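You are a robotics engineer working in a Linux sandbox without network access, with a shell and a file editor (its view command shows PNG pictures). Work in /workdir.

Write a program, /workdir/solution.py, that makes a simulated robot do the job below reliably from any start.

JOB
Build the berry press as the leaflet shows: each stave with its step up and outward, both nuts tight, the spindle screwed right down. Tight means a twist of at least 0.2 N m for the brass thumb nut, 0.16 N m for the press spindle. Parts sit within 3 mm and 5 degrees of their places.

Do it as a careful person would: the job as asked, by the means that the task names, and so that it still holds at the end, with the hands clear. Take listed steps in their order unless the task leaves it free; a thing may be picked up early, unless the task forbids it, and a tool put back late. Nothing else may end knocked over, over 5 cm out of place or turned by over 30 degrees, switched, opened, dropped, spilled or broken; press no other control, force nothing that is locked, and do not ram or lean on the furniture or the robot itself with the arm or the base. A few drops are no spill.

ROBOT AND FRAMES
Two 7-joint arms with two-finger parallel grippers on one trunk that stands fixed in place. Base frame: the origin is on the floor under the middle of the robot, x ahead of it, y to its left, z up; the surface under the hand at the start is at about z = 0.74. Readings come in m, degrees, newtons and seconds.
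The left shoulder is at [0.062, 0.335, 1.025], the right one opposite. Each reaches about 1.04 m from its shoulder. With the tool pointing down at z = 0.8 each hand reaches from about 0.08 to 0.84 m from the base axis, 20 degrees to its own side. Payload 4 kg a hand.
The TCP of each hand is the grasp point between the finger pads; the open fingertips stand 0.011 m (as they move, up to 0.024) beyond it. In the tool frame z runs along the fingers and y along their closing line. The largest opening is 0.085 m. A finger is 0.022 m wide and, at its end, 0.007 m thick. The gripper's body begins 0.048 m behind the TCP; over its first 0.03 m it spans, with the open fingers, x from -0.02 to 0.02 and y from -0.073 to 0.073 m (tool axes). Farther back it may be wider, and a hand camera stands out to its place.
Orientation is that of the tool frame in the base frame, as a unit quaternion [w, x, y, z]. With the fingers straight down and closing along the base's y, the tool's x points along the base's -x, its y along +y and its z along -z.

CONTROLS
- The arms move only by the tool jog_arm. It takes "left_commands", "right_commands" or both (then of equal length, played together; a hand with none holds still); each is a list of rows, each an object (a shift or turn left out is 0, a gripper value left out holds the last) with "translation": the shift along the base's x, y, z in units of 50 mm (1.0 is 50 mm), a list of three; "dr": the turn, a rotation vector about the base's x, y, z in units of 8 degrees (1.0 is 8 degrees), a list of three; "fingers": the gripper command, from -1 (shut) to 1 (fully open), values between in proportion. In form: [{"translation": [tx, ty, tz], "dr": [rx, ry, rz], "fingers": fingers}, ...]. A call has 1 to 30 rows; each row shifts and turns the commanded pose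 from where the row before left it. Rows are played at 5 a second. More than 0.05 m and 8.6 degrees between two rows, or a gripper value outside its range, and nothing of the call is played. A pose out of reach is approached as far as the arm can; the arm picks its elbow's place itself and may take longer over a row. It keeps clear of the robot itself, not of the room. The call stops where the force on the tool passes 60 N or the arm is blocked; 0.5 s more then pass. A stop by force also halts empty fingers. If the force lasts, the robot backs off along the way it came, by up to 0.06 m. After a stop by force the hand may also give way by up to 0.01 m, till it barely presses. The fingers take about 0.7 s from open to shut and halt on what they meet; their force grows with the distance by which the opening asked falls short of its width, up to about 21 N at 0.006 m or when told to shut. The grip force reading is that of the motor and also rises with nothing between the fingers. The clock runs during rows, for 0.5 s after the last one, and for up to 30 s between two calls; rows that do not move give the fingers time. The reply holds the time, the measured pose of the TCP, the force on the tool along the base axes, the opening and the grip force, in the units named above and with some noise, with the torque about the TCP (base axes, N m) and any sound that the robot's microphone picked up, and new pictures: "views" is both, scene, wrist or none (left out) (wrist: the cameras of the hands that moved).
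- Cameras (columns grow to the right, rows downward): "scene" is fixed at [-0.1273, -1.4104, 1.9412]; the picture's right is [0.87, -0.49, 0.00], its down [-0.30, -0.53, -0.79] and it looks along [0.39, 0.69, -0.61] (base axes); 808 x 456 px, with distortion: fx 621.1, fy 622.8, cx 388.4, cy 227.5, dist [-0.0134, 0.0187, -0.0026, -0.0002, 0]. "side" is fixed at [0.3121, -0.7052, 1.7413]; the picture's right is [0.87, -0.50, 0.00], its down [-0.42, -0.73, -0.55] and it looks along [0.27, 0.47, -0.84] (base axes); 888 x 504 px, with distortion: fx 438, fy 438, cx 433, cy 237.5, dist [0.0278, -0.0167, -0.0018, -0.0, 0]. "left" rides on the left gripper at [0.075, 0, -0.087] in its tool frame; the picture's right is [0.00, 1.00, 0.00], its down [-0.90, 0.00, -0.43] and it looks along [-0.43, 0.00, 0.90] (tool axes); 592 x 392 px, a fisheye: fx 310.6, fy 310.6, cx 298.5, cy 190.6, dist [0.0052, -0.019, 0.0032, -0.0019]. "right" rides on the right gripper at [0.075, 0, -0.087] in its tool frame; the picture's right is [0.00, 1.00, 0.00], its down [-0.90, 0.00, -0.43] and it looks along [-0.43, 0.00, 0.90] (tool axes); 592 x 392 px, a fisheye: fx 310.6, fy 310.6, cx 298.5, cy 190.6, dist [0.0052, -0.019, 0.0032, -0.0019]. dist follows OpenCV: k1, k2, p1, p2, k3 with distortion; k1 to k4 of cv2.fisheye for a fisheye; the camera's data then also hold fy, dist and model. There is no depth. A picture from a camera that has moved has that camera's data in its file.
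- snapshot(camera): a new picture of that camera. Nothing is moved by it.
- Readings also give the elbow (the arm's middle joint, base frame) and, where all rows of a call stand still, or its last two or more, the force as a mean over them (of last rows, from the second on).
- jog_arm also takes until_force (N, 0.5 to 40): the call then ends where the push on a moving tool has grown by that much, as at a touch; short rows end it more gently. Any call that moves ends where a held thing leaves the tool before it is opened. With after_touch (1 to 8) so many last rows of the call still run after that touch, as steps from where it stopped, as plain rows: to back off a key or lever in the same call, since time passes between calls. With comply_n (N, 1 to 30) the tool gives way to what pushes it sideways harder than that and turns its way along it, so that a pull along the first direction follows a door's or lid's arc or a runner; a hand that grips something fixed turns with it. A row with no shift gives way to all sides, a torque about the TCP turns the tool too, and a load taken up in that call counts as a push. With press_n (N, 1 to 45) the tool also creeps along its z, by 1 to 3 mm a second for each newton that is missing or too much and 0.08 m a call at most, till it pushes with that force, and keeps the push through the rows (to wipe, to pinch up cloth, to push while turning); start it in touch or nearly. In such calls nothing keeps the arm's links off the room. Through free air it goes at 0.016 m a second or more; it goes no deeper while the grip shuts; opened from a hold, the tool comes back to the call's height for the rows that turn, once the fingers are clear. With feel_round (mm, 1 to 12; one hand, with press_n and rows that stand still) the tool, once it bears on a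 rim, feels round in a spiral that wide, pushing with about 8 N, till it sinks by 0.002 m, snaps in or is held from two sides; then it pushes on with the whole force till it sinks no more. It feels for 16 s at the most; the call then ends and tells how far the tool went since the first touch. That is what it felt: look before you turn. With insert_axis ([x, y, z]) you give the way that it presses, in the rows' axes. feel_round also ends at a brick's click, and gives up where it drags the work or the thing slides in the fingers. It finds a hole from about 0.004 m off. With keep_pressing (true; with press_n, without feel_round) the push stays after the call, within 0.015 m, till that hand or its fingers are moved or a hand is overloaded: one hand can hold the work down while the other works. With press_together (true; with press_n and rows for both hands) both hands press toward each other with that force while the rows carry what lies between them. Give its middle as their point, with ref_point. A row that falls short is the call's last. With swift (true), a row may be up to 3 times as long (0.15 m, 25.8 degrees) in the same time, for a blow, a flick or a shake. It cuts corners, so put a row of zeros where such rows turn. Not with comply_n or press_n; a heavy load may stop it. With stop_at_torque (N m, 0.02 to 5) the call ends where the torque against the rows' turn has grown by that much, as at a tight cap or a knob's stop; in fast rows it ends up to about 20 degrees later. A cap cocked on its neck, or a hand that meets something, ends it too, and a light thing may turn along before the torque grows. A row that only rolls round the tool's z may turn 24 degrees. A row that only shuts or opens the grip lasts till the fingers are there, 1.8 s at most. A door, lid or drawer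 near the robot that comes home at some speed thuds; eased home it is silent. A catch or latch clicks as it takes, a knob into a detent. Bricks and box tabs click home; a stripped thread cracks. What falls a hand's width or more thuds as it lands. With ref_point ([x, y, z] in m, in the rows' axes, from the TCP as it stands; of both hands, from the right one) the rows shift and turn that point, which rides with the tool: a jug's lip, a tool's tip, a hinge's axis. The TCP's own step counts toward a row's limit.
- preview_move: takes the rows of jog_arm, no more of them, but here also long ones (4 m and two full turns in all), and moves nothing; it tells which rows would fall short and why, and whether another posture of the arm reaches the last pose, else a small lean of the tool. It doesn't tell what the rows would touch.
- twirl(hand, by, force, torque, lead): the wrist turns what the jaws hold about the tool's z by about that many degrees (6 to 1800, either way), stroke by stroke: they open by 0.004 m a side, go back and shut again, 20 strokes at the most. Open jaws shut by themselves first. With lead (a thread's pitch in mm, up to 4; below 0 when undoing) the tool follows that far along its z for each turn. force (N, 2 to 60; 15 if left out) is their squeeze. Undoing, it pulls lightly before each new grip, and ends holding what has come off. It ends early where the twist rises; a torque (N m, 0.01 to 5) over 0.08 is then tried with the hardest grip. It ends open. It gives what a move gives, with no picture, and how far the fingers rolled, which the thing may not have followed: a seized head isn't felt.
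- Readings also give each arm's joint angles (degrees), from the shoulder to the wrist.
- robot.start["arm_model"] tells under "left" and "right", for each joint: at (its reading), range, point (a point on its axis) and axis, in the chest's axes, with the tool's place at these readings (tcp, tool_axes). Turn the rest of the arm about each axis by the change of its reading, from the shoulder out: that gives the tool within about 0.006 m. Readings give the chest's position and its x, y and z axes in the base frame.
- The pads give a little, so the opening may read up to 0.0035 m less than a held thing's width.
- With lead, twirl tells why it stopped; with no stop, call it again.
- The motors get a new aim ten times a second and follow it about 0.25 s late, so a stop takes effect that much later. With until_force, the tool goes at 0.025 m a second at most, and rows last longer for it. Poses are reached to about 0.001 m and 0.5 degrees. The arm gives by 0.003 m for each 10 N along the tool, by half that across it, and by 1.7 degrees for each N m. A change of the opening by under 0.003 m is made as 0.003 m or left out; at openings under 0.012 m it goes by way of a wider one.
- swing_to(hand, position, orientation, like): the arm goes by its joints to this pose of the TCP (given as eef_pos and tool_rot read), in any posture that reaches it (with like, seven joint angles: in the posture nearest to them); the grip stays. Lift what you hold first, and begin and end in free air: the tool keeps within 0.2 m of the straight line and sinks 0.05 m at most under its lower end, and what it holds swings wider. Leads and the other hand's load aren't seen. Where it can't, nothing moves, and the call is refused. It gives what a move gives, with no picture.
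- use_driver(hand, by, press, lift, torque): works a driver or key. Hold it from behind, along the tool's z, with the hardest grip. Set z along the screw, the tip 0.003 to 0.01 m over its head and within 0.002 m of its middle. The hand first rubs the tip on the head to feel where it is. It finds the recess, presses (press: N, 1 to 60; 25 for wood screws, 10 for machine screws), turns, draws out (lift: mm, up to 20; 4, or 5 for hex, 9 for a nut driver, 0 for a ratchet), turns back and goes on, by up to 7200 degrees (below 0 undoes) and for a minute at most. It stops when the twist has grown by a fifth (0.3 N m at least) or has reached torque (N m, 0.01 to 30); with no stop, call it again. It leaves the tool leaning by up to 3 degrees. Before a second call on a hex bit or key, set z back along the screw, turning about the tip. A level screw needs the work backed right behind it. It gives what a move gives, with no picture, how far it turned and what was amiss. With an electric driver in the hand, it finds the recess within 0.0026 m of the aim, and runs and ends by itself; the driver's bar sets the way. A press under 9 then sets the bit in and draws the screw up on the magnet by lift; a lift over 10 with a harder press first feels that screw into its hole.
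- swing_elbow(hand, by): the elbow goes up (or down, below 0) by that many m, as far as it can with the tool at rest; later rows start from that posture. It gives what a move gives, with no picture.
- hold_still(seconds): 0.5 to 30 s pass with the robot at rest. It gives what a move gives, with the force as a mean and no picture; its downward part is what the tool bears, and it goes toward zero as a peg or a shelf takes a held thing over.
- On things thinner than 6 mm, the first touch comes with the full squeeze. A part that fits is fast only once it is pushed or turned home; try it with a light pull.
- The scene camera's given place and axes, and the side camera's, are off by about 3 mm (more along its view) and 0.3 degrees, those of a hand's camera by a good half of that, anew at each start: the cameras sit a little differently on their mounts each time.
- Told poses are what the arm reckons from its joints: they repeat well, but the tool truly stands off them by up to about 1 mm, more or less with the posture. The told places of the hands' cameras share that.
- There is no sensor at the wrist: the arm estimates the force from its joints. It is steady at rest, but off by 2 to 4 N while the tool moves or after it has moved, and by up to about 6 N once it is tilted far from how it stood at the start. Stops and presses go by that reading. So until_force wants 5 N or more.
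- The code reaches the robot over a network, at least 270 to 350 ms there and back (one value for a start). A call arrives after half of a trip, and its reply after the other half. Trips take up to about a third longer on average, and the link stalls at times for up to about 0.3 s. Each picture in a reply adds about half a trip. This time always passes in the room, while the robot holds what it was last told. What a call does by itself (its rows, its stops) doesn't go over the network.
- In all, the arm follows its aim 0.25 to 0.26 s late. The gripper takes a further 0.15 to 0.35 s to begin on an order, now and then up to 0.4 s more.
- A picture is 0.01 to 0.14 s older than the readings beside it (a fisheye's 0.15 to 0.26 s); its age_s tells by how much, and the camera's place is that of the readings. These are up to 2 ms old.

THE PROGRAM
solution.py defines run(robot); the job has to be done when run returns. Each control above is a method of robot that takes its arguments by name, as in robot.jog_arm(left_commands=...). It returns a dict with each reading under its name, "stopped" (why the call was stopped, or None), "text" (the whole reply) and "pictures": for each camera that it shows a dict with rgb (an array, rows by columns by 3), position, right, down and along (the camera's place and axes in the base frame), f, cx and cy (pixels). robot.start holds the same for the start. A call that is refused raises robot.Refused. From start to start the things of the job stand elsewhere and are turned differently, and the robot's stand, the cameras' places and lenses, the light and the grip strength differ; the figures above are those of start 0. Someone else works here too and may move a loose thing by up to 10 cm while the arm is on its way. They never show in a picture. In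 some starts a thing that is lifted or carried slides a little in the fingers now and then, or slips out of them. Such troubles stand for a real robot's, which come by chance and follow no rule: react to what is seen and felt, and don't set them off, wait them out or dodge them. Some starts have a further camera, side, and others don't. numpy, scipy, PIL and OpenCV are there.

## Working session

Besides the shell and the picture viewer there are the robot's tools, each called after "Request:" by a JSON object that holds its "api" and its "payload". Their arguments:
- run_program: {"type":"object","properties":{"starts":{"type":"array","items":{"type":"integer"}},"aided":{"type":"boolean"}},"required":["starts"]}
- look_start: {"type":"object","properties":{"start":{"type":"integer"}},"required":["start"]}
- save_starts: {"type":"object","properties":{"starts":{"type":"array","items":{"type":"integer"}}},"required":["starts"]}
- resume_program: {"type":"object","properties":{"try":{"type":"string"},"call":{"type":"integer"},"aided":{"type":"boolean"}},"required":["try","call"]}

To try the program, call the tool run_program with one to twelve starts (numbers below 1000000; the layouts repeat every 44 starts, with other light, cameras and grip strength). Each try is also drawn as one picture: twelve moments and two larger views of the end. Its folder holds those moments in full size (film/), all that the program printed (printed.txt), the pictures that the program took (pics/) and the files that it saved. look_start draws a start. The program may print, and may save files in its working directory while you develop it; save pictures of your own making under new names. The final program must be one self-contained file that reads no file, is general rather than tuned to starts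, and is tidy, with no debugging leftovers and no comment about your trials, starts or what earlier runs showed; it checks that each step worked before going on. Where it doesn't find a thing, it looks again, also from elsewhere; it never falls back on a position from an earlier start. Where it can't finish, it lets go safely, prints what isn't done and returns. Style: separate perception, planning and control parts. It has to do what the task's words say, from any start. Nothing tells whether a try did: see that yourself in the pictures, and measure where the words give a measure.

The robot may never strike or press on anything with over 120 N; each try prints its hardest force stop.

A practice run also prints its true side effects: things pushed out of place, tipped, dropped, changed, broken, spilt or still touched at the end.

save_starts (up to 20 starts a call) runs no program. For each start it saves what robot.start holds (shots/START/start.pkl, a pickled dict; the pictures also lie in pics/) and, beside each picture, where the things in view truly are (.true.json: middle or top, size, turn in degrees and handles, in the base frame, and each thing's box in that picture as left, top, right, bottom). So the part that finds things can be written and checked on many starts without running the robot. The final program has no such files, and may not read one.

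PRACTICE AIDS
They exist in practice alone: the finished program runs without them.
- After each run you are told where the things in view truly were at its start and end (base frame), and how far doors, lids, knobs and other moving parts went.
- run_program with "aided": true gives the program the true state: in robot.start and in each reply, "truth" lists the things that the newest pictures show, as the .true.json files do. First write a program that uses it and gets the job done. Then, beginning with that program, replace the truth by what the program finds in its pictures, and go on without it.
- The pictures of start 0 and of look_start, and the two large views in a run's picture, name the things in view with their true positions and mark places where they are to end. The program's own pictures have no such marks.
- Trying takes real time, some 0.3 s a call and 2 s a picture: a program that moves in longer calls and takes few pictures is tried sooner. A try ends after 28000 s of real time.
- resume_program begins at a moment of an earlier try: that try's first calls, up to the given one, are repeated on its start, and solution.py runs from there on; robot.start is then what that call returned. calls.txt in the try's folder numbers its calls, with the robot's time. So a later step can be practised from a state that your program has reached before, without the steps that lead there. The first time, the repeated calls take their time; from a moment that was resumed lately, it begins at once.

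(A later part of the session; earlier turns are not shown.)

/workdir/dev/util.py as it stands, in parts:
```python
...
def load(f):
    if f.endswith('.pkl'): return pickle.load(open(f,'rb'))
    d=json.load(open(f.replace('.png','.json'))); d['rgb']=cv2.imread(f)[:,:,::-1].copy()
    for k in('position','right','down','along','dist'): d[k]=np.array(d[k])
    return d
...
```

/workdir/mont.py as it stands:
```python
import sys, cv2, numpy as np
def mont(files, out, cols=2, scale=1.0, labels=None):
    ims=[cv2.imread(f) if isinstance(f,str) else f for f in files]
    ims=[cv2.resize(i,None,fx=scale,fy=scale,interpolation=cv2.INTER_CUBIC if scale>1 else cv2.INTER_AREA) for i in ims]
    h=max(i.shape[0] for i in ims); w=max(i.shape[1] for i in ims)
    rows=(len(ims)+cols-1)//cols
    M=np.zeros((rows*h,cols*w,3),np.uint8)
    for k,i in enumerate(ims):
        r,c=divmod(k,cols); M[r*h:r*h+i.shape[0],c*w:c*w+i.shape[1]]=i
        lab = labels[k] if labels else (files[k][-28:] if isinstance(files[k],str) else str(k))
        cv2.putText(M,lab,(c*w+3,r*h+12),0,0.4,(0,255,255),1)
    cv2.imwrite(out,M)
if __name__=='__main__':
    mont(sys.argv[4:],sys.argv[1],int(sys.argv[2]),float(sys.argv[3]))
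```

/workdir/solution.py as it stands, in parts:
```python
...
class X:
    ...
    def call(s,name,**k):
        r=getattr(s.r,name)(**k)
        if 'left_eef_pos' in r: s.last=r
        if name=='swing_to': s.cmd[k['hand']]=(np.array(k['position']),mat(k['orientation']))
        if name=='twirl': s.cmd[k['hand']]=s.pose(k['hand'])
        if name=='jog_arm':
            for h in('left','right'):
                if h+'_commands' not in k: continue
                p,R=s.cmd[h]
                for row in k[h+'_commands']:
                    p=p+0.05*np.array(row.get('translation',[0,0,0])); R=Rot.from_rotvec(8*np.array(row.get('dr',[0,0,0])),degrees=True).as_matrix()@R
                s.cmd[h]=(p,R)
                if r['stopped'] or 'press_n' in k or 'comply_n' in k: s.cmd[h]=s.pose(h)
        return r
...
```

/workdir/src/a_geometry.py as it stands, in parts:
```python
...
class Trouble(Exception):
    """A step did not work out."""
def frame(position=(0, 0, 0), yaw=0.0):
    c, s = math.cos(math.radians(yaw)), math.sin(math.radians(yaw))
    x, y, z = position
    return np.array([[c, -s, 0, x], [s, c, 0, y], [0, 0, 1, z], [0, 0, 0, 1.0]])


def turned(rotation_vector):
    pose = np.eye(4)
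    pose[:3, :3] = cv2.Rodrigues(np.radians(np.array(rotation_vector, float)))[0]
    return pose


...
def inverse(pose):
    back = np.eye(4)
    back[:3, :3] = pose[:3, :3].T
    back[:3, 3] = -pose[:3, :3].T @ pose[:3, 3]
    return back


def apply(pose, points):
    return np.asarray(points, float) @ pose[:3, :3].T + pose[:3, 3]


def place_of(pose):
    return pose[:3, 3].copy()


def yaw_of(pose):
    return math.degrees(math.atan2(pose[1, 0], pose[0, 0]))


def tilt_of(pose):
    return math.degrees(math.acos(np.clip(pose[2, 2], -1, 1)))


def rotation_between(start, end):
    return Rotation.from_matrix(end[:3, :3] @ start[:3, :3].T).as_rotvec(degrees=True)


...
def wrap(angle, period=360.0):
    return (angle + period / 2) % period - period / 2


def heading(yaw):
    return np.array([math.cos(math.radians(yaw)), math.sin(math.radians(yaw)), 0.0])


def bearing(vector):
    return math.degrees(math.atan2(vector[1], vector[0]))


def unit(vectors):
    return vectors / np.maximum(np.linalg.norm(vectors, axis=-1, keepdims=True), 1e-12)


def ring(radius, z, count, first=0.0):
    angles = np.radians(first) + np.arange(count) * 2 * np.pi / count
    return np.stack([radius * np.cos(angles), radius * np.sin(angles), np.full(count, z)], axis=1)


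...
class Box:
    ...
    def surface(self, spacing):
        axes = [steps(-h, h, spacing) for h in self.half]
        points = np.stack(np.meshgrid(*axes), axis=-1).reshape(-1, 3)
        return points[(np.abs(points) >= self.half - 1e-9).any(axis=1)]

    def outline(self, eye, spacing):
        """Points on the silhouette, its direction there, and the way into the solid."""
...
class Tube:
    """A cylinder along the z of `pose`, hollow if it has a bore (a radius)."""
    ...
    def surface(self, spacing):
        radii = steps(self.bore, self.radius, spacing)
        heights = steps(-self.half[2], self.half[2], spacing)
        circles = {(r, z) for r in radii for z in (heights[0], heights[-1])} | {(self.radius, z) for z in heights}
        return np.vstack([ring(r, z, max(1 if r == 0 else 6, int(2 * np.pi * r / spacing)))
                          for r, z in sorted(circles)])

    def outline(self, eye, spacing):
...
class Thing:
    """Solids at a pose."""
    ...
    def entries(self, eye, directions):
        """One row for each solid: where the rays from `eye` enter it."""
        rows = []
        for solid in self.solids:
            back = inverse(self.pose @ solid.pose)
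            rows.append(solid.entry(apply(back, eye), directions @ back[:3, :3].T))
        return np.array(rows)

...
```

View /workdir/v/a.png

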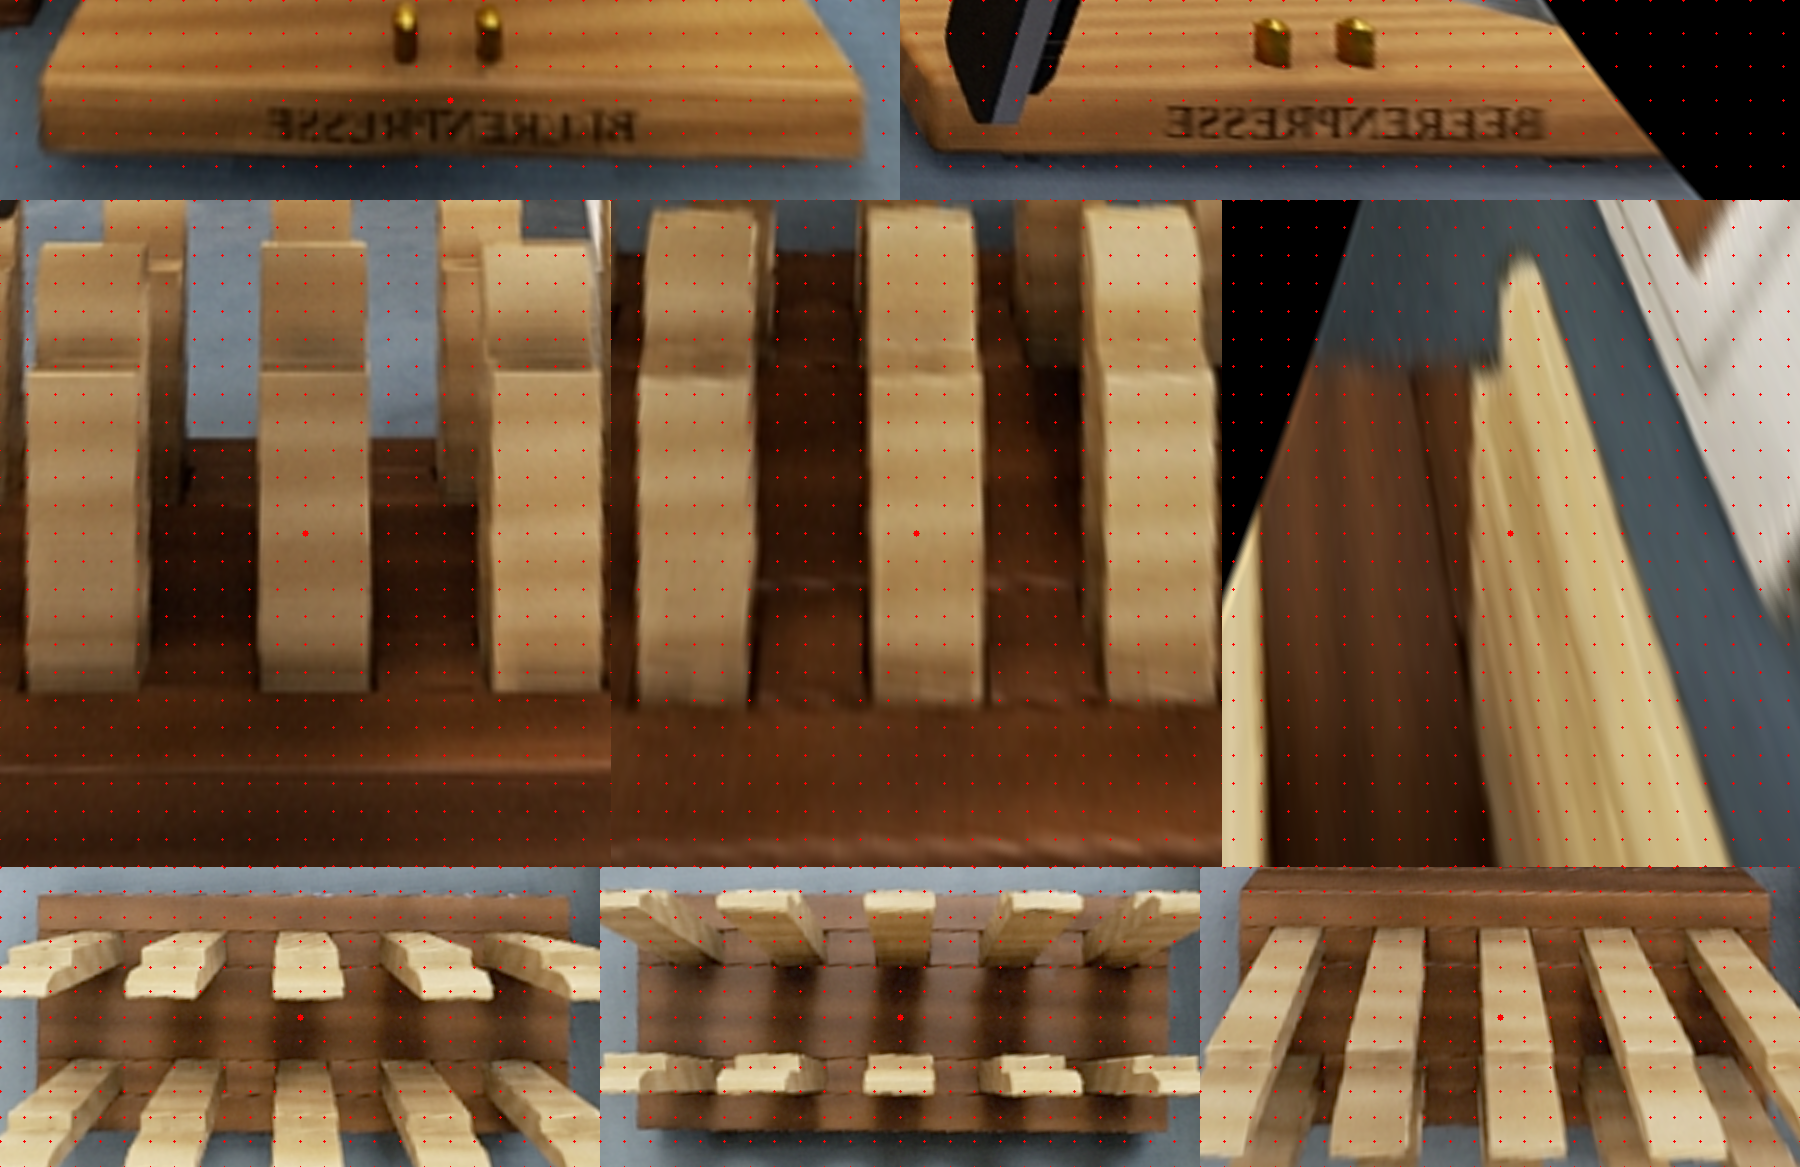

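```bash
cd /workdir
cat > src/b_shapes.py <<'E'


# Each part's origin lies in the middle of its underside. The x axis points to the base's two
# close pins, along the pan's spout, to the side of a stave that has the step, and along the beam.
TABLE_Z = 0.74
BASE_TOP = 0.026
ROD_Y, ROD_TOP = 0.1, 0.192
PAN_RADIUS, PAN_WALL, PAN_HEIGHT, PAN_PLATE = 0.066, 0.004, 0.03, 0.022
SLOT_RADIUS, SLOT_FLOOR = 0.044, 0.004
STAVE_STEP, STAVE_LENGTH, TAB_MIDDLE = 0.075, 0.095, -0.0025
HOOP_RADIUS, HOOP_WALL, HOOP_HEIGHT = 0.0505, 0.004, 0.016
STAMP_HEIGHT = 0.097
POST_HEIGHT = 0.124
BEAM_HEIGHT = 0.018
NUT_HEIGHT = 0.014
BLOCK_HEIGHT = 0.036
SHAFT_LENGTH, BAR_Z, SPINDLE_LENGTH = 0.06, 0.07, 0.08

PINS = [(0.0706, -0.0135), (0.0706, 0.0135), (-0.051, -0.051), (-0.051, 0.051)]
PAN_HOLES = np.vstack([ring(r, PAN_PLATE, n, 90) for r, n in ((0.0084, 6), (0.0175, 12), (0.0266, 18))])
RACK_SLOTS = [frame((x, y, 0.005)) for x in (0.026, -0.026) for y in (-0.084, -0.042, 0, 0.042, 0.084)]
ALONG_X = turned((0, 90, 0))
ALONG_Y = turned((-90, 0, 0))

SHAPES = {
    "base": [Box((-0.08, 0.08), (-0.125, 0.125), (0.004, BASE_TOP), "wood")]
    + [Tube(0.004, (BASE_TOP, ROD_TOP), pose=frame((0, y, 0))) for y in (-ROD_Y, ROD_Y)]
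    + [Tube(0.0035, (BASE_TOP, BASE_TOP + 0.012), pose=frame((x, y, 0))) for x, y in PINS],
    "pan": [Tube(PAN_RADIUS, (0, PAN_HEIGHT), "enamel", bore=PAN_RADIUS - PAN_WALL),
            Tube(0.053, (0, PAN_PLATE)),
            Tube(0.0055, (PAN_RADIUS, 0.098), "white", pose=frame((0, 0, 0.012)) @ ALONG_X)],
    "stave": [Box((-0.006, 0.006), (-0.01, 0.01), (0, STAVE_STEP), "pale"),
              Box((-0.006, 0.001), (-0.01, 0.01), (STAVE_STEP, STAVE_LENGTH), "pale")],
    "hoop": [Tube(HOOP_RADIUS, (0, HOOP_HEIGHT), "green", bore=HOOP_RADIUS - HOOP_WALL)],
    "stamp": [Tube(0.036, (0, 0.012), "wood"), Tube(0.013, (0.012, STAMP_HEIGHT), "wood")],
    "post": [Tube(0.015, (0, POST_HEIGHT), "wood", bore=0.005)],
    "beam": [Box((-0.12, 0.12), (-0.016, 0.016), (0, BEAM_HEIGHT), "green")],
    "nut": [Tube(0.0125, (0, NUT_HEIGHT), "brass", bore=0.004)],
    "spindle": [Tube(0.006, (0, SHAFT_LENGTH), "steel"), Tube(0.009, (SHAFT_LENGTH, SPINDLE_LENGTH), "steel"),
                Tube(0.0065, (-0.028, 0.028), "black", pose=frame((0, 0, BAR_Z)) @ ALONG_Y)],
    "rack": [Box((-0.047, 0.047), (-0.106, 0.106), (0, 0.022), "dark")],
    "block": [Box((-0.0315, 0.0315), (-0.0315, 0.0315), (0, BLOCK_HEIGHT), "dark")],
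}

MAX_OPENING = 0.085


def fingertip(opening):
    """How far the fingertips stand beyond the TCP; they swing forward as they shut."""
    return math.sqrt(0.0575 ** 2 - (opening / 2 - 0.0057) ** 2) - 0.033


def gripper(pose, opening):
    """The hand as solids in its tool frame."""
    def link(start, end, half_width):
        dy, dz = end[0] - start[0], end[1] - start[1]
        place = frame((0, *start)) @ turned((-math.degrees(math.atan2(dy, dz)), 0, 0))
        return Box((-half_width, half_width), (-0.006, 0.006), (-0.005, math.hypot(dy, dz) + 0.005), pose=place)

    tip, pad = fingertip(opening), opening / 2
    crank = 0.8 * (1 - opening / MAX_OPENING)
    knuckle = (0.0306 + 0.0315 * math.cos(crank) + 0.0041 * math.sin(crank),
               -0.0835 + 0.0315 * math.sin(crank) - 0.0041 * math.cos(crank))
    solids = []
    for s in (-1, 1):
        solids += [Box((-0.011, 0.011), (s * pad, s * (pad + 0.0075)), (tip - 0.04, tip)),
                   link((s * 0.0132, -0.0775), (s * (pad + 0.0075), tip - 0.0445), 0.0195),
                   link((s * (pad + 0.0075), tip - 0.0445), (s * (pad + 0.0255), tip - 0.051), 0.0135),
                   link((s * knuckle[0], knuckle[1]), (s * (pad + 0.0255), tip - 0.051), 0.0145)]
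    solids += [Box((-0.02, 0.02), (-0.04, 0.04), (-0.1, -0.066)),
               Tube(0.0385, (-0.145, -0.095)),
               Box((-0.058, -0.03), (-0.018, 0.018), (-0.118, -0.08)),
               Box((0.062, 0.098), (-0.016, 0.016), (-0.115, -0.081)),
               Box((0.03, 0.077), (-0.046, 0.046), (-0.162, -0.14)),
               Tube(0.047, (-0.35, -0.145))]
    return Thing("gripper", pose, solids)
E
cat > src/c_vision.py <<'E'


# =====================================================================================
# Perception
# =====================================================================================

WARM = np.array([0.7, 0.2, -0.7])
GREEN = np.array([-0.55, 0.6, -0.55])
BRIGHT = np.array([0.58, 0.58, 0.58])


class View:
    """One picture of a hand's fisheye camera, with the hand's pose at that moment."""

    def __init__(self, picture, tool, opening, mount=np.eye(4)):
        self.rgb = np.asarray(picture["rgb"], np.float32)
        self.focal = np.array([picture["f"], picture.get("fy", picture["f"])])
        self.centre = np.array([picture["cx"], picture["cy"]])
        self.dist = np.asarray(picture["dist"], float)
        u, _, vt = np.linalg.svd(np.array([picture["right"], picture["down"], picture["along"]]).T)
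        self.told = frame(picture["position"])
        self.told[:3, :3] = u @ vt
        self.tool, self.opening, self.mount = tool, opening, mount
        self._free = None

    @property
    def pose(self):
        return self.told @ self.mount

    @property
    def eye(self):
        return place_of(self.pose)

    def _stretch(self, angle):
        square = angle * angle
        k = self.dist
        return 1 + square * (k[0] + square * (k[1] + square * (k[2] + square * k[3])))

    def project(self, points, pose=None):
        q = apply(inverse(self.pose if pose is None else pose), points)
        r = np.maximum(np.hypot(q[..., 0], q[..., 1]), 1e-12)
        angle = np.minimum(np.arctan2(r, q[..., 2]), 1.4)
        return q[..., :2] * (angle * self._stretch(angle) / r)[..., None] * self.focal + self.centre

    def rays(self, pixels):
        flat = (np.asarray(pixels, float) - self.centre) / self.focal
        r = np.maximum(np.linalg.norm(flat, axis=-1), 1e-12)
        angle = r
        for _ in range(6):
            angle = r / self._stretch(np.minimum(angle, 1.4))
        local = np.concatenate([flat * (np.sin(angle) / r)[..., None], np.cos(angle)[..., None]], axis=-1)
        return local @ self.pose[:3, :3].T

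    def on_level(self, pixels, z):
        rays = self.rays(pixels)
        return self.eye + rays * ((z - self.eye[2]) / np.minimum(rays[..., 2], -1e-3))[..., None]

    @property
    def free(self):
        """1 where the picture shows the room, 0 on the own fingers and beyond the lens."""
        if self._free is None:
            height, width = self.rgb.shape[:2]
            covered = np.ones((height, width), np.uint8)
            cv2.circle(covered, tuple(int(c) for c in self.centre), int(1.04 * self.focal[0]), 0, -1)
            for solid in gripper(self.tool, self.opening).solids[:9]:
                pixels = self.project(apply(self.tool @ solid.pose, solid.surface(0.02)))
                cv2.fillConvexPoly(covered, cv2.convexHull(np.round(pixels).astype(np.int32)), 1)
            self._free = 1 - cv2.dilate(covered, np.ones((5, 5), np.uint8)).astype(np.float32)
        return self._free

    @staticmethod
    def sample(image, pixels):
        """The image at these pixels; zero beyond its borders."""
        pixels = np.asarray(pixels, np.float32)
        count = pixels[..., 0].size
        grid = np.zeros((max(1, -(-count // 1024)) * 1024, 2), np.float32)
        grid[:count] = pixels.reshape(-1, 2)
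        values = cv2.remap(image, grid.reshape(-1, 1024, 2), None, cv2.INTER_LINEAR)
        return values.reshape(-1, *image.shape[2:])[:count].reshape(pixels.shape[:-1] + image.shape[2:])

    def shows(self, points, things=()):
        """Which of the points are in the picture and hidden by none of the things."""
        seen = self.sample(self.free, self.project(points)) > 0.99
        sight = points - self.eye
        short = 1 - 0.001 / np.linalg.norm(sight, axis=1)
        for thing in things:
            seen &= thing.entries(self.eye, sight).min(axis=0) > short
        return seen


def nudge(step):
    """A small change of pose from three shifts and a rotation vector."""
    return frame(step[:3]) @ turned(step[3:])


def visible_outline(thing, view, others):
    """Points on the thing's silhouette in this view, with their image normals pointing inward."""
    spacing = max(0.0012, 0.007 * np.linalg.norm(place_of(thing.pose) - view.eye))
    points, normals = [np.zeros((0, 3))], [np.zeros((0, 2))]
    for solid in thing.solids:
        place = thing.pose @ solid.pose
        rows = solid.outline(apply(inverse(place), view.eye), spacing) if solid.paint else []
        if not len(rows):
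            continue
        point = apply(place, rows[:, 0])
        tangent, inward = rows[:, 1] @ place[:3, :3].T, rows[:, 2] @ place[:3, :3].T
        keep = view.shows(point - 0.0002 * inward, [thing, *others])
        behind = thing.entries(view.eye, point - 0.0006 * inward - view.eye)
        for other, entry in zip(thing.solids, behind):
            if other is not solid and other.paint == solid.paint:
                keep &= ~np.isfinite(entry)
        pixel = view.project(point)
        along = unit(view.project(point + 1e-4 * tangent) - pixel)
        normal = np.stack([-along[:, 1], along[:, 0]], axis=1)
        normal *= np.where(np.sum(normal * (view.project(point + 1e-4 * inward) - pixel), axis=1) < 0, -1, 1)[:, None]
        points.append(point[keep])
        normals.append(normal[keep])
    return np.vstack(points), np.vstack(normals)


def find_edges(view, pixels, normals, radius, contrast):
    """The strongest colour step along each normal: its offset in pixels and its strength."""
    offsets = np.arange(-radius - 1.5, radius + 1.75, 0.5)
    line = pixels[:, None] + offsets[None, :, None] * normals[:, None]
    along = np.stack([normals[:, 1], -normals[:, 0]], axis=1)[:, None]
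    profile = sum(view.sample(view.rgb, line + t * along) for t in (-1, 0, 1)) / 3
    change = profile[:, 4:] + profile[:, 3:-1] - profile[:, 1:-3] - profile[:, :-4]
    strength = np.linalg.norm(change, axis=2) / 2
    if contrast is not None:
        strength *= np.clip(3 * (change @ contrast) / (2 * strength + 1e-6), 0, 1)
    free = view.sample(view.free, line) > 0.99
    strength *= free[:, 4:] & free[:, :-4]
    offsets = offsets[2:-2]
    inner = strength[:, 1:-1]
    peaks = inner * ((inner >= strength[:, :-2]) & (inner > strength[:, 2:]))
    best = np.argmax(np.sqrt(peaks) * np.exp(-0.3 * (offsets[1:-1] / radius) ** 2), axis=1)
    rows = np.arange(len(pixels))
    a, b, c = strength[rows, best], strength[rows, best + 1], strength[rows, best + 2]
    fine = np.clip(0.5 * (a - c) / np.minimum(a - 2 * b + c, -1e-6), -0.5, 0.5)
    return offsets[best + 1] + 0.5 * fine, peaks[rows, best]


def find_spots(view, points, size, radius):
    """The pixel of a dark spot of this size near each point, and how distinct it is."""
    scale = view.focal[0] * size / np.linalg.norm(points.mean(axis=0) - view.eye)
    sigma = max(0.9, 0.3 * scale)
    grey = np.log(view.rgb.mean(axis=2) + 8)
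    depth = cv2.GaussianBlur(grey, (0, 0), 2.2 * sigma) - cv2.GaussianBlur(grey, (0, 0), sigma)
    span = np.arange(-radius - 1, radius + 2)
    window = np.round(view.project(points))[:, None, None] + np.stack(np.meshgrid(span, span), axis=-1)
    values = view.sample(depth, window)
    rows = np.arange(len(points))
    i, j = np.unravel_index(values[:, 1:-1, 1:-1].reshape(len(points), -1).argmax(axis=1), (len(span) - 2,) * 2)
    i, j = i + 1, j + 1
    top = values[rows, i, j]
    fine, is_peak = [], np.ones(len(points), bool)
    for a, c in ((values[rows, i, j - 1], values[rows, i, j + 1]), (values[rows, i - 1, j], values[rows, i + 1, j])):
        fine.append(np.clip(0.5 * (a - c) / np.minimum(a - 2 * top + c, -1e-6), -0.5, 0.5))
        is_peak &= (top >= a) & (top >= c)
    return window[rows, i, j] + np.stack(fine, axis=1), top * is_peak


class Fit:
    """A fitted pose; support is the share of the expected marks that were found in their places."""

    def __init__(self, pose, support, count):
        self.pose, self.support, self.count = pose, support, count

    def good(self, support=0.5, count=12):
        return self.support >= support and self.count >= count


def edge_marks(thing, view, others, radius, contrast):
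    points, normals = visible_outline(thing, view, others)
    if not len(points):
        return points, normals, normals, np.zeros(0)
    pixels = view.project(points)
    offset, strength = find_edges(view, pixels, normals, radius, contrast)
    return points, pixels + offset[:, None] * normals, normals, np.clip((strength - 6) / 18, 0, 1)


def spot_marks(thing, view, others, radius, spots, size):
    points = apply(thing.pose, spots)
    points = points[view.shows(points + 0.0005 * thing.pose[:3, 2], [thing, *others])]
    if not len(points):
        return points, np.zeros((0, 2)), np.zeros((0, 2)), np.zeros(0)
    pixels, depth = find_spots(view, points, size, int(math.ceil(radius)))
    normals = np.repeat(np.eye(2), len(points), axis=0)
    return np.tile(points, (2, 1)), np.tile(pixels, (2, 1)), normals, np.tile(np.clip((depth - 0.015) / 0.03, 0, 1), 2)


def fit_pose(thing, views, freedom, marks, radii=(5, 3, 2), pivot=None):
    """Moves the thing till its marks lie where the pictures show them.

    `marks(thing, view, radius)` gives points, the pixels found for them, the directions in
    which these count, and weights. `freedom` is how far the thing may be expected to shift
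    and turn, along and about the axes of `pivot`.
    """
    pivot = thing.pose if pivot is None else pivot
    freedom, back = np.array(freedom, float), inverse(pivot)
    free, state = np.flatnonzero(freedom), np.zeros(6)
    support, count = 0.0, 0

    def motion(values):
        return pivot @ nudge(values * freedom) @ back

    for radius in radii:
        now = motion(state)
        found = [marks(thing.at(now @ thing.pose), view, radius) for view in views]
        weights = np.concatenate([f[3] for f in found])
        count = len(weights)
        if count < 4:
            break

        def misses(values):
            move = motion(values) @ inverse(now)
            return np.concatenate([np.sum((view.project(apply(move, points)) - pixels) * normals, axis=1)
                                   for view, (points, pixels, normals, _) in zip(views, found)])

        for scale in (0.6 * radius, 0.4 * radius, 0.25 * radius, 0.25 * radius):
            miss = misses(state)
            slopes = np.stack([(misses(state + 1e-3 * np.eye(6)[k]) - miss) / 1e-3 for k in free], axis=1)
            weighted = slopes * (weights / (1 + (miss / scale) ** 2) ** 2)[:, None]
            state[free] -= np.linalg.solve(weighted.T @ slopes + np.eye(len(free)), weighted.T @ miss + state[free])
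        support = float(np.mean((np.abs(misses(state)) < 1.0) & (weights > 0.2)))
    return Fit(motion(state) @ thing.pose, support, count)


def fit_outline(thing, views, freedom, others=(), contrast=None, radii=(5, 3, 2), pivot=None):
    return fit_pose(thing, views, freedom, lambda t, v, r: edge_marks(t, v, others, r, contrast), radii, pivot)


def fit_holes(pan, views, freedom, others=(), radii=(3, 2), pivot=None):
    return fit_pose(pan, views, freedom, lambda t, v, r: spot_marks(t, v, others, r, PAN_HOLES, 0.003), radii, pivot)


def calibrate_mount(views, pan):
    """The camera's true seat on the hand, from views of the pan's holes with the hand turned."""
    seen = []
    for view in views:
        fit = fit_holes(pan, [view], (0.004, 0.004, 0.002, 0, 0, 3), radii=(4, 3, 2))
        if fit.good(0.7, 40):
            points = apply(fit.pose, PAN_HOLES)
            shown = view.shows(points + 0.0005 * UP)
            seen.append((view, PAN_HOLES[shown], find_spots(view, points[shown], 0.003, 2)[0]))
    if len(seen) < 3:
        raise Trouble("the pan's holes were not seen well enough")
    spread = np.array([0.002, 0.002, 0.003, 0.2, 0.2, 0.2])

    def pan_pose(x):
        return pan.pose @ frame((x[6] * 0.001, x[7] * 0.001, 0), x[8])

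    def misses(x):
        mount = nudge(x[:6] * spread)
        return np.concatenate([(view.project(apply(pan_pose(x), holes), view.told @ mount) - pixels).ravel()
                               for view, holes, pixels in seen] + [0.7 * x[:6]])

    best = least_squares(misses, np.zeros(9), loss="soft_l1", f_scale=0.5).x
    return nudge(best[:6] * spread), pan_pose(best)
E
cat > src/f_control.py <<'E'


# =====================================================================================
# Control
# =====================================================================================

ROW_SHIFT, ROW_TURN, MAX_ROWS = 0.05, 8.0, 30
BRISK, STEADY, SLOW, CREEP = 0.04, 0.02, 0.006, 0.002


def quaternion(pose):
    x, y, z, w = Rotation.from_matrix(pose[:3, :3]).as_quat()
    return [float(w), float(x), float(y), float(z)]


def rows_along(start, poses):
    rows = []
    for pose in poses:
        rows.append({"translation": ((pose[:3, 3] - start[:3, 3]) / ROW_SHIFT).tolist(),
                     "dr": (rotation_between(start, pose) / ROW_TURN).tolist()})
        start = pose
    return rows


class Link:
    """The robot and its latest readings."""

    def __init__(self, robot):
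        self.robot, self.readings = robot, robot.start

    def call(self, control, **arguments):
        try:
            reply = getattr(self.robot, control)(**arguments)
        except self.robot.Refused as refusal:
            raise Trouble(f"{control} was refused: {refusal}") from None
        if "left_eef_pos" in reply:
            self.readings = reply
        return reply


class Hand:
    """One arm with its gripper and camera. `aim` is the pose that it was last told."""

    def __init__(self, link, side):
        self.link, self.side = link, side
        self.aim = self.pose
        self.mount = np.eye(4)

    def reading(self, name):
        return self.link.readings[f"{self.side}_{name}"]

    @property
    def pose(self):
        w, x, y, z = self.reading("tool_rot")
        pose = frame(self.reading("eef_pos"))
        pose[:3, :3] = Rotation.from_quat([x, y, z, w]).as_matrix()
        return pose

    @property
    def opening(self):
        return self.reading("grip_width")

    @property
    def force(self):
        return np.array(self.reading("wrist_force"))

    def play(self, rows, **options):
        return self.link.call("jog_arm", **{f"{self.side}_commands": rows}, **options)

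    def follow(self, poses, **options):
        """Goes through the poses, one row each. Gives the reason if the arm stopped early."""
        for first in range(0, len(poses), MAX_ROWS):
            part = poses[first:first + MAX_ROWS]
            reply = self.play(rows_along(self.aim, part), **options)
            self.aim = self.pose if reply["stopped"] or "press_n" in options else part[-1]
            if reply["stopped"]:
                return reply["stopped"]
        return None

    def go(self, *targets, pace=BRISK, **options):
        """Moves in straight lines from target to target."""
        poses, start = [], self.aim
        for target in targets:
            poses += line_between(self.side, start, target, pace)
            start = target
        return self.follow(poses, **options)

    def swing(self, target):
        """Takes the arm to the target in a posture with the elbow up and the wrist unwound."""
        self.link.call("swing_to", hand=self.side, position=place_of(target).tolist(),
                       orientation=quaternion(target), like=easy_joints(self.side, target))
        self.aim = target

    def rest(self, rows=2, **options):
        return self.play([{}] * rows, **options)

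    def set_opening(self, opening):
        self.play([{"fingers": float(np.clip(2 * opening / MAX_OPENING - 1, -1, 1))}])

    def look(self):
        reply = self.rest(views="wrist")
        return View(reply["pictures"][self.side], self.pose, self.opening, self.mount)
E
cat > src/e_planning.py <<'E'


# =====================================================================================
# Planning
# =====================================================================================

SHOULDER = {"left": np.array([0.06, 0.33, 1.025]), "right": np.array([0.06, -0.33, 1.025])}
UPPER_ARM, FOREARM, WRIST_TO_TCP = 0.4208, 0.3143, 0.3095
POINTING_DOWN = np.diag([1.0, -1.0, -1.0, 1.0])


def tool_pose(position, yaw, lean=(0, 0, 0)):
    """The tool pointing down with its camera toward `yaw`, then leant by a level rotation vector."""
    return frame(position) @ turned(lean) @ frame(yaw=yaw) @ POINTING_DOWN


def leaning(toward, angle):
    """The lean that makes the fingers point toward this bearing."""
    return angle * heading(toward - 90)


def lean_and_yaw(pose):
    axis = np.cross(-UP, pose[:3, 2])
    lean = unit(axis) * math.degrees(math.atan2(np.linalg.norm(axis), -pose[2, 2]))
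    return lean, yaw_of(turned(-lean) @ pose)


def wrist_of(pose):
    return pose[:3, 3] - WRIST_TO_TCP * pose[:3, 2]


def azimuth(side, position):
    return bearing(position - SHOULDER[side])


def unwound_yaw(side, pose):
    """The tool's yaw, counted so that turning between two such values never meets the wrist's end."""
    middle = azimuth(side, wrist_of(pose))
    return middle + wrap(lean_and_yaw(pose)[1] - middle)


def line_between(side, start, end, pace):
    """Poses along a straight move, each within one row's limits of the one before."""
    lean_a, lean_b = lean_and_yaw(start)[0], lean_and_yaw(end)[0]
    yaw_a, yaw_b = unwound_yaw(side, start), unwound_yaw(side, end)
    if abs(wrap(yaw_b - yaw_a)) < 15:
        yaw_b = yaw_a + wrap(yaw_b - yaw_a)
    turn = abs(yaw_b - yaw_a) + np.linalg.norm(lean_b - lean_a)
    way = end[:3, 3] - start[:3, 3]
    count = max(1, math.ceil(np.linalg.norm(way) / pace - 1e-6), math.ceil(turn / 8.0))
    return [tool_pose(start[:3, 3] + t * way, yaw_a + t * (yaw_b - yaw_a), lean_a + t * (lean_b - lean_a))
            for t in np.arange(1, count + 1) / count]


def easy_joints(side, pose):
    """Joint angles for this pose with the elbow straight up, near enough to choose a posture by."""
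    span = wrist_of(pose) - SHOULDER[side]
    length = min(np.linalg.norm(span), UPPER_ARM + FOREARM - 1e-6)
    rise = math.degrees(math.atan2(span[2], math.hypot(span[0], span[1])))
    at_shoulder = math.acos(np.clip((UPPER_ARM ** 2 + length ** 2 - FOREARM ** 2) / (2 * UPPER_ARM * length), -1, 1))
    at_elbow = math.acos(np.clip((UPPER_ARM ** 2 + FOREARM ** 2 - length ** 2) / (2 * UPPER_ARM * FOREARM), -1, 1))
    shoulder, elbow = 90 - rise - math.degrees(at_shoulder), 180 - math.degrees(at_elbow)
    rest = inverse(frame(yaw=bearing(span)) @ turned((0, shoulder + elbow, 0))) @ pose @ frame(yaw=180)
    bend = math.degrees(math.acos(np.clip(rest[2, 2], -1, 1)))
    roll = bearing(rest[:3, 2])
    if abs(roll) > 110:
        roll, bend = wrap(roll + 180), -bend
    twist = yaw_of(inverse(frame(yaw=roll) @ turned((0, bend, 0))) @ rest)
    sign = 1 if side == "left" else -1
    return [-sign * bearing(span), shoulder, 0.0, elbow, sign * roll, bend, sign * twist]


def strain(side, pose):
    """0 for an easy pose, growing toward the arm's limits; 1 or more where it is out of reach."""
    joints = easy_joints(side, pose)
    length = np.linalg.norm(wrist_of(pose) - SHOULDER[side])
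    return max(0.0, (length - 0.66) / 0.062, (joints[3] - 130) / 14, (abs(joints[5]) - 98) / 15,
               (abs(joints[6]) - 120) / 45, (abs(joints[0]) - 70) / 50)
E
cat > build.py <<'E'
import sys, glob
parts=sorted(glob.glob('/workdir/src/[a-z]_*.py'))
text=''.join(open(p).read() for p in parts)
open('/workdir/dev/core.py','w').write(text)
for extra in sys.argv[1:]: text+='\n\n'+open(extra).read()
open('/workdir/solution.py','w').write(text)
E
cat > dev/dbg.py <<'E'
import pickle
np.set_printoptions(suppress=True,linewidth=200)
def ps(T): return '[%.4f %.4f %.4f y%.1f t%.1f]'%(*T[:3,3],yaw_of(T),tilt_of(T))
def dps(A,B):
    D=inverse(A)@B; return str(np.round(D[:3,3]*1000,1))+str(np.round(rotation_between(np.eye(4),D),1))
def st(h,tag=''):
    print(tag,h.side[0],np.round(place_of(h.pose),4),'e',np.round((h.pose-h.aim)[:3,3]*1000,1),'F',h.force,'T',h.reading('ft_torque'),'w',h.opening,h.reading('gripper_force'),'t',h.link.readings['clock'])
_n=[0]
def keep(v,tag,things=()):
    _n[0]+=1
    pickle.dump({'rgb':v.rgb.astype(np.uint8),'focal':v.focal,'centre':v.centre,'dist':v.dist,'told':v.told,'tool':v.tool,'opening':v.opening,'mount':v.mount,'things':[(t.kind,t.pose) for t in things]},open('v%03d_%s.pkl'%(_n[0],tag),'wb'))
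    return v
def truth(link,name):
    return [t for t in link.readings.get('truth',[]) if name in t['name']]
E
cat > dev/vu.py <<'E'
import sys; sys.path.insert(0,'/workdir/dev'); sys.path.insert(0,'/workdir')
from core import *
import core, glob, pickle, json, os
from mont import mont
exec(open('/workdir/dev/dbg.py').read())
def lv(f):
    d=pickle.load(open(f,'rb'))
    if 'reading' in d:
        r=d['reading']; side=min(('left','right'),key=lambda s:np.linalg.norm(np.array(r[s+'_eef_pos'])-d['position']))
        w,x,y,z=r[side+'_tool_rot']; T=frame(r[side+'_eef_pos']); T[:3,:3]=Rotation.from_quat([x,y,z,w]).as_matrix()
        return View(d,T,r[side+'_grip_width'])
    v=View.__new__(View); v.__dict__.update(d); v.rgb=v.rgb.astype(np.float32); v._free=None
    v.things=[Thing(k,p) for k,p in d['things'] if k in SHAPES]; v.name=f
    for k,val in getattr(View,'DEFAULTS',{}).items(): v.__dict__.setdefault(k,val)
    return v
def sv(s,side):
    r=pickle.load(open(f'/workdir/shots/{s}/start.pkl','rb'))
    w,x,y,z=r[side+'_tool_rot']; T=frame(r[side+'_eef_pos']); T[:3,:3]=Rotation.from_quat([x,y,z,w]).as_matrix()
    return View(r['pictures'][side],T,r[side+'_grip_width'])
def draw(v,things=None,s=2,box=None,mask=False,others=(),g=1.0):
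    things=getattr(v,'things',[]) if things is None else things
    im=(255*(v.rgb[:,:,::-1]/255)**g).astype(np.uint8)
    im=cv2.resize(im,None,fx=s,fy=s,interpolation=cv2.INTER_CUBIC)
    if mask:
        m=cv2.resize(v.free,None,fx=s,fy=s)>0.5; e=m^cv2.erode(m.astype(np.uint8),np.ones((3,3))).astype(bool); im[e]=(255,255,0)
    for t in things:
        P,_=visible_outline(t,v,others)
        if t.kind=='pan': P=np.vstack([P,apply(t.pose,PAN_HOLES)])
        for u in (v.project(P)+0.5)*s-0.5: cv2.circle(im,(int(round(u[0]*8)),int(round(u[1]*8))),5,(255,0,255),-1,cv2.LINE_AA,3)
    if box is not None:
        if np.ndim(box[0])==1:
            c=v.project(np.array(box[0])); w=box[1]; h=box[2] if len(box)>2 else w; box=(c[0]-w,c[1]-h,c[0]+w,c[1]+h)
        x0,y0=int(box[0]*s),int(box[1]*s); W,H=int((box[2]-box[0])*s),int((box[3]-box[1])*s); B=1500
        im=cv2.copyMakeBorder(im,B,B,B,B,0)[y0+B:y0+B+H,x0+B:x0+B+W]
    return im
def show(ims,cols=3,out='v/a.png',labels=None): mont(ims,out,cols,1.0,labels)
E
python3 build.py; python3 - <<'E'
import sys; sys.path.insert(0,'/workdir/dev')
from vu import *
V=[lv(f) for f in sorted(glob.glob('runs/005_start5/x*.pkl'))]; W=[lv(f) for f in sorted(glob.glob('runs/006_start5/x*.pkl'))]
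pan=Thing('pan',frame((0.5584,0.2962,0.74),175.5))
m,p=calibrate_mount(V[:4],pan); print(dps(np.eye(4),m),ps(p))
for v in V[:12]: v.mount=m
FL=(0.005,0.005,0,0,0,5); F6=(0.005,0.005,0.005,0,0,5)
ims=[]
def t(kind,pose,vs,fr=FL,con=None,s=2,w=110):
    th=Thing(kind,pose); f=fit_outline(th,vs,fr,contrast=con); f2=fit_outline(th.at(f.pose),vs,F6,contrast=con); print(kind,ps(f.pose),round(f.support,2),f.count,'z free',ps(f2.pose),round(f2.support,2))
    ims.append(draw(vs[0],[th.at(f.pose)],s=220/w,box=(apply(f.pose,th.surface().mean(0)*0+[0,0,0.02]),w),mask=True))
t('base',frame((0.576,0.033,0.74),178),V[9:12],con=WARM,w=150)
t('pan',p,V[:4])
t('hoop',frame((0.598,0.473,0.74)),V[4:6],con=GREEN,w=90)
t('stamp',frame((0.378,0.372,0.74)),[V[7],V[6],V[8]],con=WARM,w=80)
t('post',frame((0.414,0.455,0.74)),V[6:9],con=WARM,w=110)
t('beam',frame((0.351,0.064,0.74),73),[V[13],V[12]],con=GREEN,w=160)
t('nut',frame((0.438,-0.1405,0.74)),[W[1],W[0]],con=WARM,w=40)
t('block',frame((0.422,-0.3235,0.74)),[W[5],W[4]],con=WARM,w=80)
ims.append(draw(W[13],[],s=1,mask=True,g=0.5)[:,76:516]); ims.append(draw(W[0],[],s=1,mask=True,g=0.5)[:,76:516])
t('rack',frame((0.5808,-0.2305,0.74),174),V[14:18],con=WARM,w=150)
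t('stave',frame((0.555,-0.228,0.745),174),[W[8],V[17],V[15]],con=None,w=60)
show(ims,4)
print(easy_joints('right',tool_pose((0.5,-0.05,1.05),-80)),easy_joints('left',tool_pose((0.505,0.0355,1.05),-2)))
E
```

```text
[ 0.4  0.  -2.4][-0.1 -0.3 -0.1] [0.5584 0.2962 0.7400 y175.5 t0.0]
base [0.5744 0.0325 0.7400 y178.3 t0.0] 0.7 978 z free [0.5749 0.0323 0.7377 y178.4 t0.0] 0.96
pan [0.5584 0.2961 0.7400 y175.3 t0.0] 0.95 1136 z free [0.5584 0.2961 0.7400 y175.3 t0.0] 0.95
hoop [0.5967 0.4733 0.7400 y-5.0 t0.0] 0.89 442 z free [0.5968 0.4733 0.7395 y-3.3 t0.0] 0.9
stamp [0.3774 0.3714 0.7400 y3.6 t0.0] 0.8 426 z free [0.3771 0.3715 0.7415 y-2.8 t0.0] 0.81
post [0.4126 0.4547 0.7400 y-8.2 t0.0] 0.89 477 z free [0.4125 0.4546 0.7403 y1.1 t0.0] 0.9
beam [0.3545 0.0601 0.7400 y73.3 t0.0] 0.47 630 z free [0.3519 0.0526 0.7417 y73.2 t0.0] 0.63
nut [0.4382 -0.1406 0.7400 y1.4 t0.0] 0.67 222 z free [0.4379 -0.1406 0.7407 y0.7 t0.0] 0.76
block [0.4229 -0.3240 0.7400 y-0.1 t0.0] 0.87 432 z free [0.4229 -0.3239 0.7405 y-0.1 t0.0] 0.89
rack [0.5793 -0.2306 0.7400 y173.7 t0.0] 0.5 1260 z free [0.5793 -0.2291 0.7434 y173.7 t0.0] 0.58
stave [0.5550 -0.2263 0.7450 y175.4 t0.0] 0.66 434 z free [0.5547 -0.2263 0.7438 y175.2 t0.0] 0.7
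[32.47119229084849, 29.74180675373426, 0.0, 65.8943909734869, -0.0, 84.36380227277884, -112.47119229084849] [33.49650143971655, 31.560600844475857, 0.0, 62.829423669946124, 0.0, 85.60997548557803, -31.496501439716564]
```

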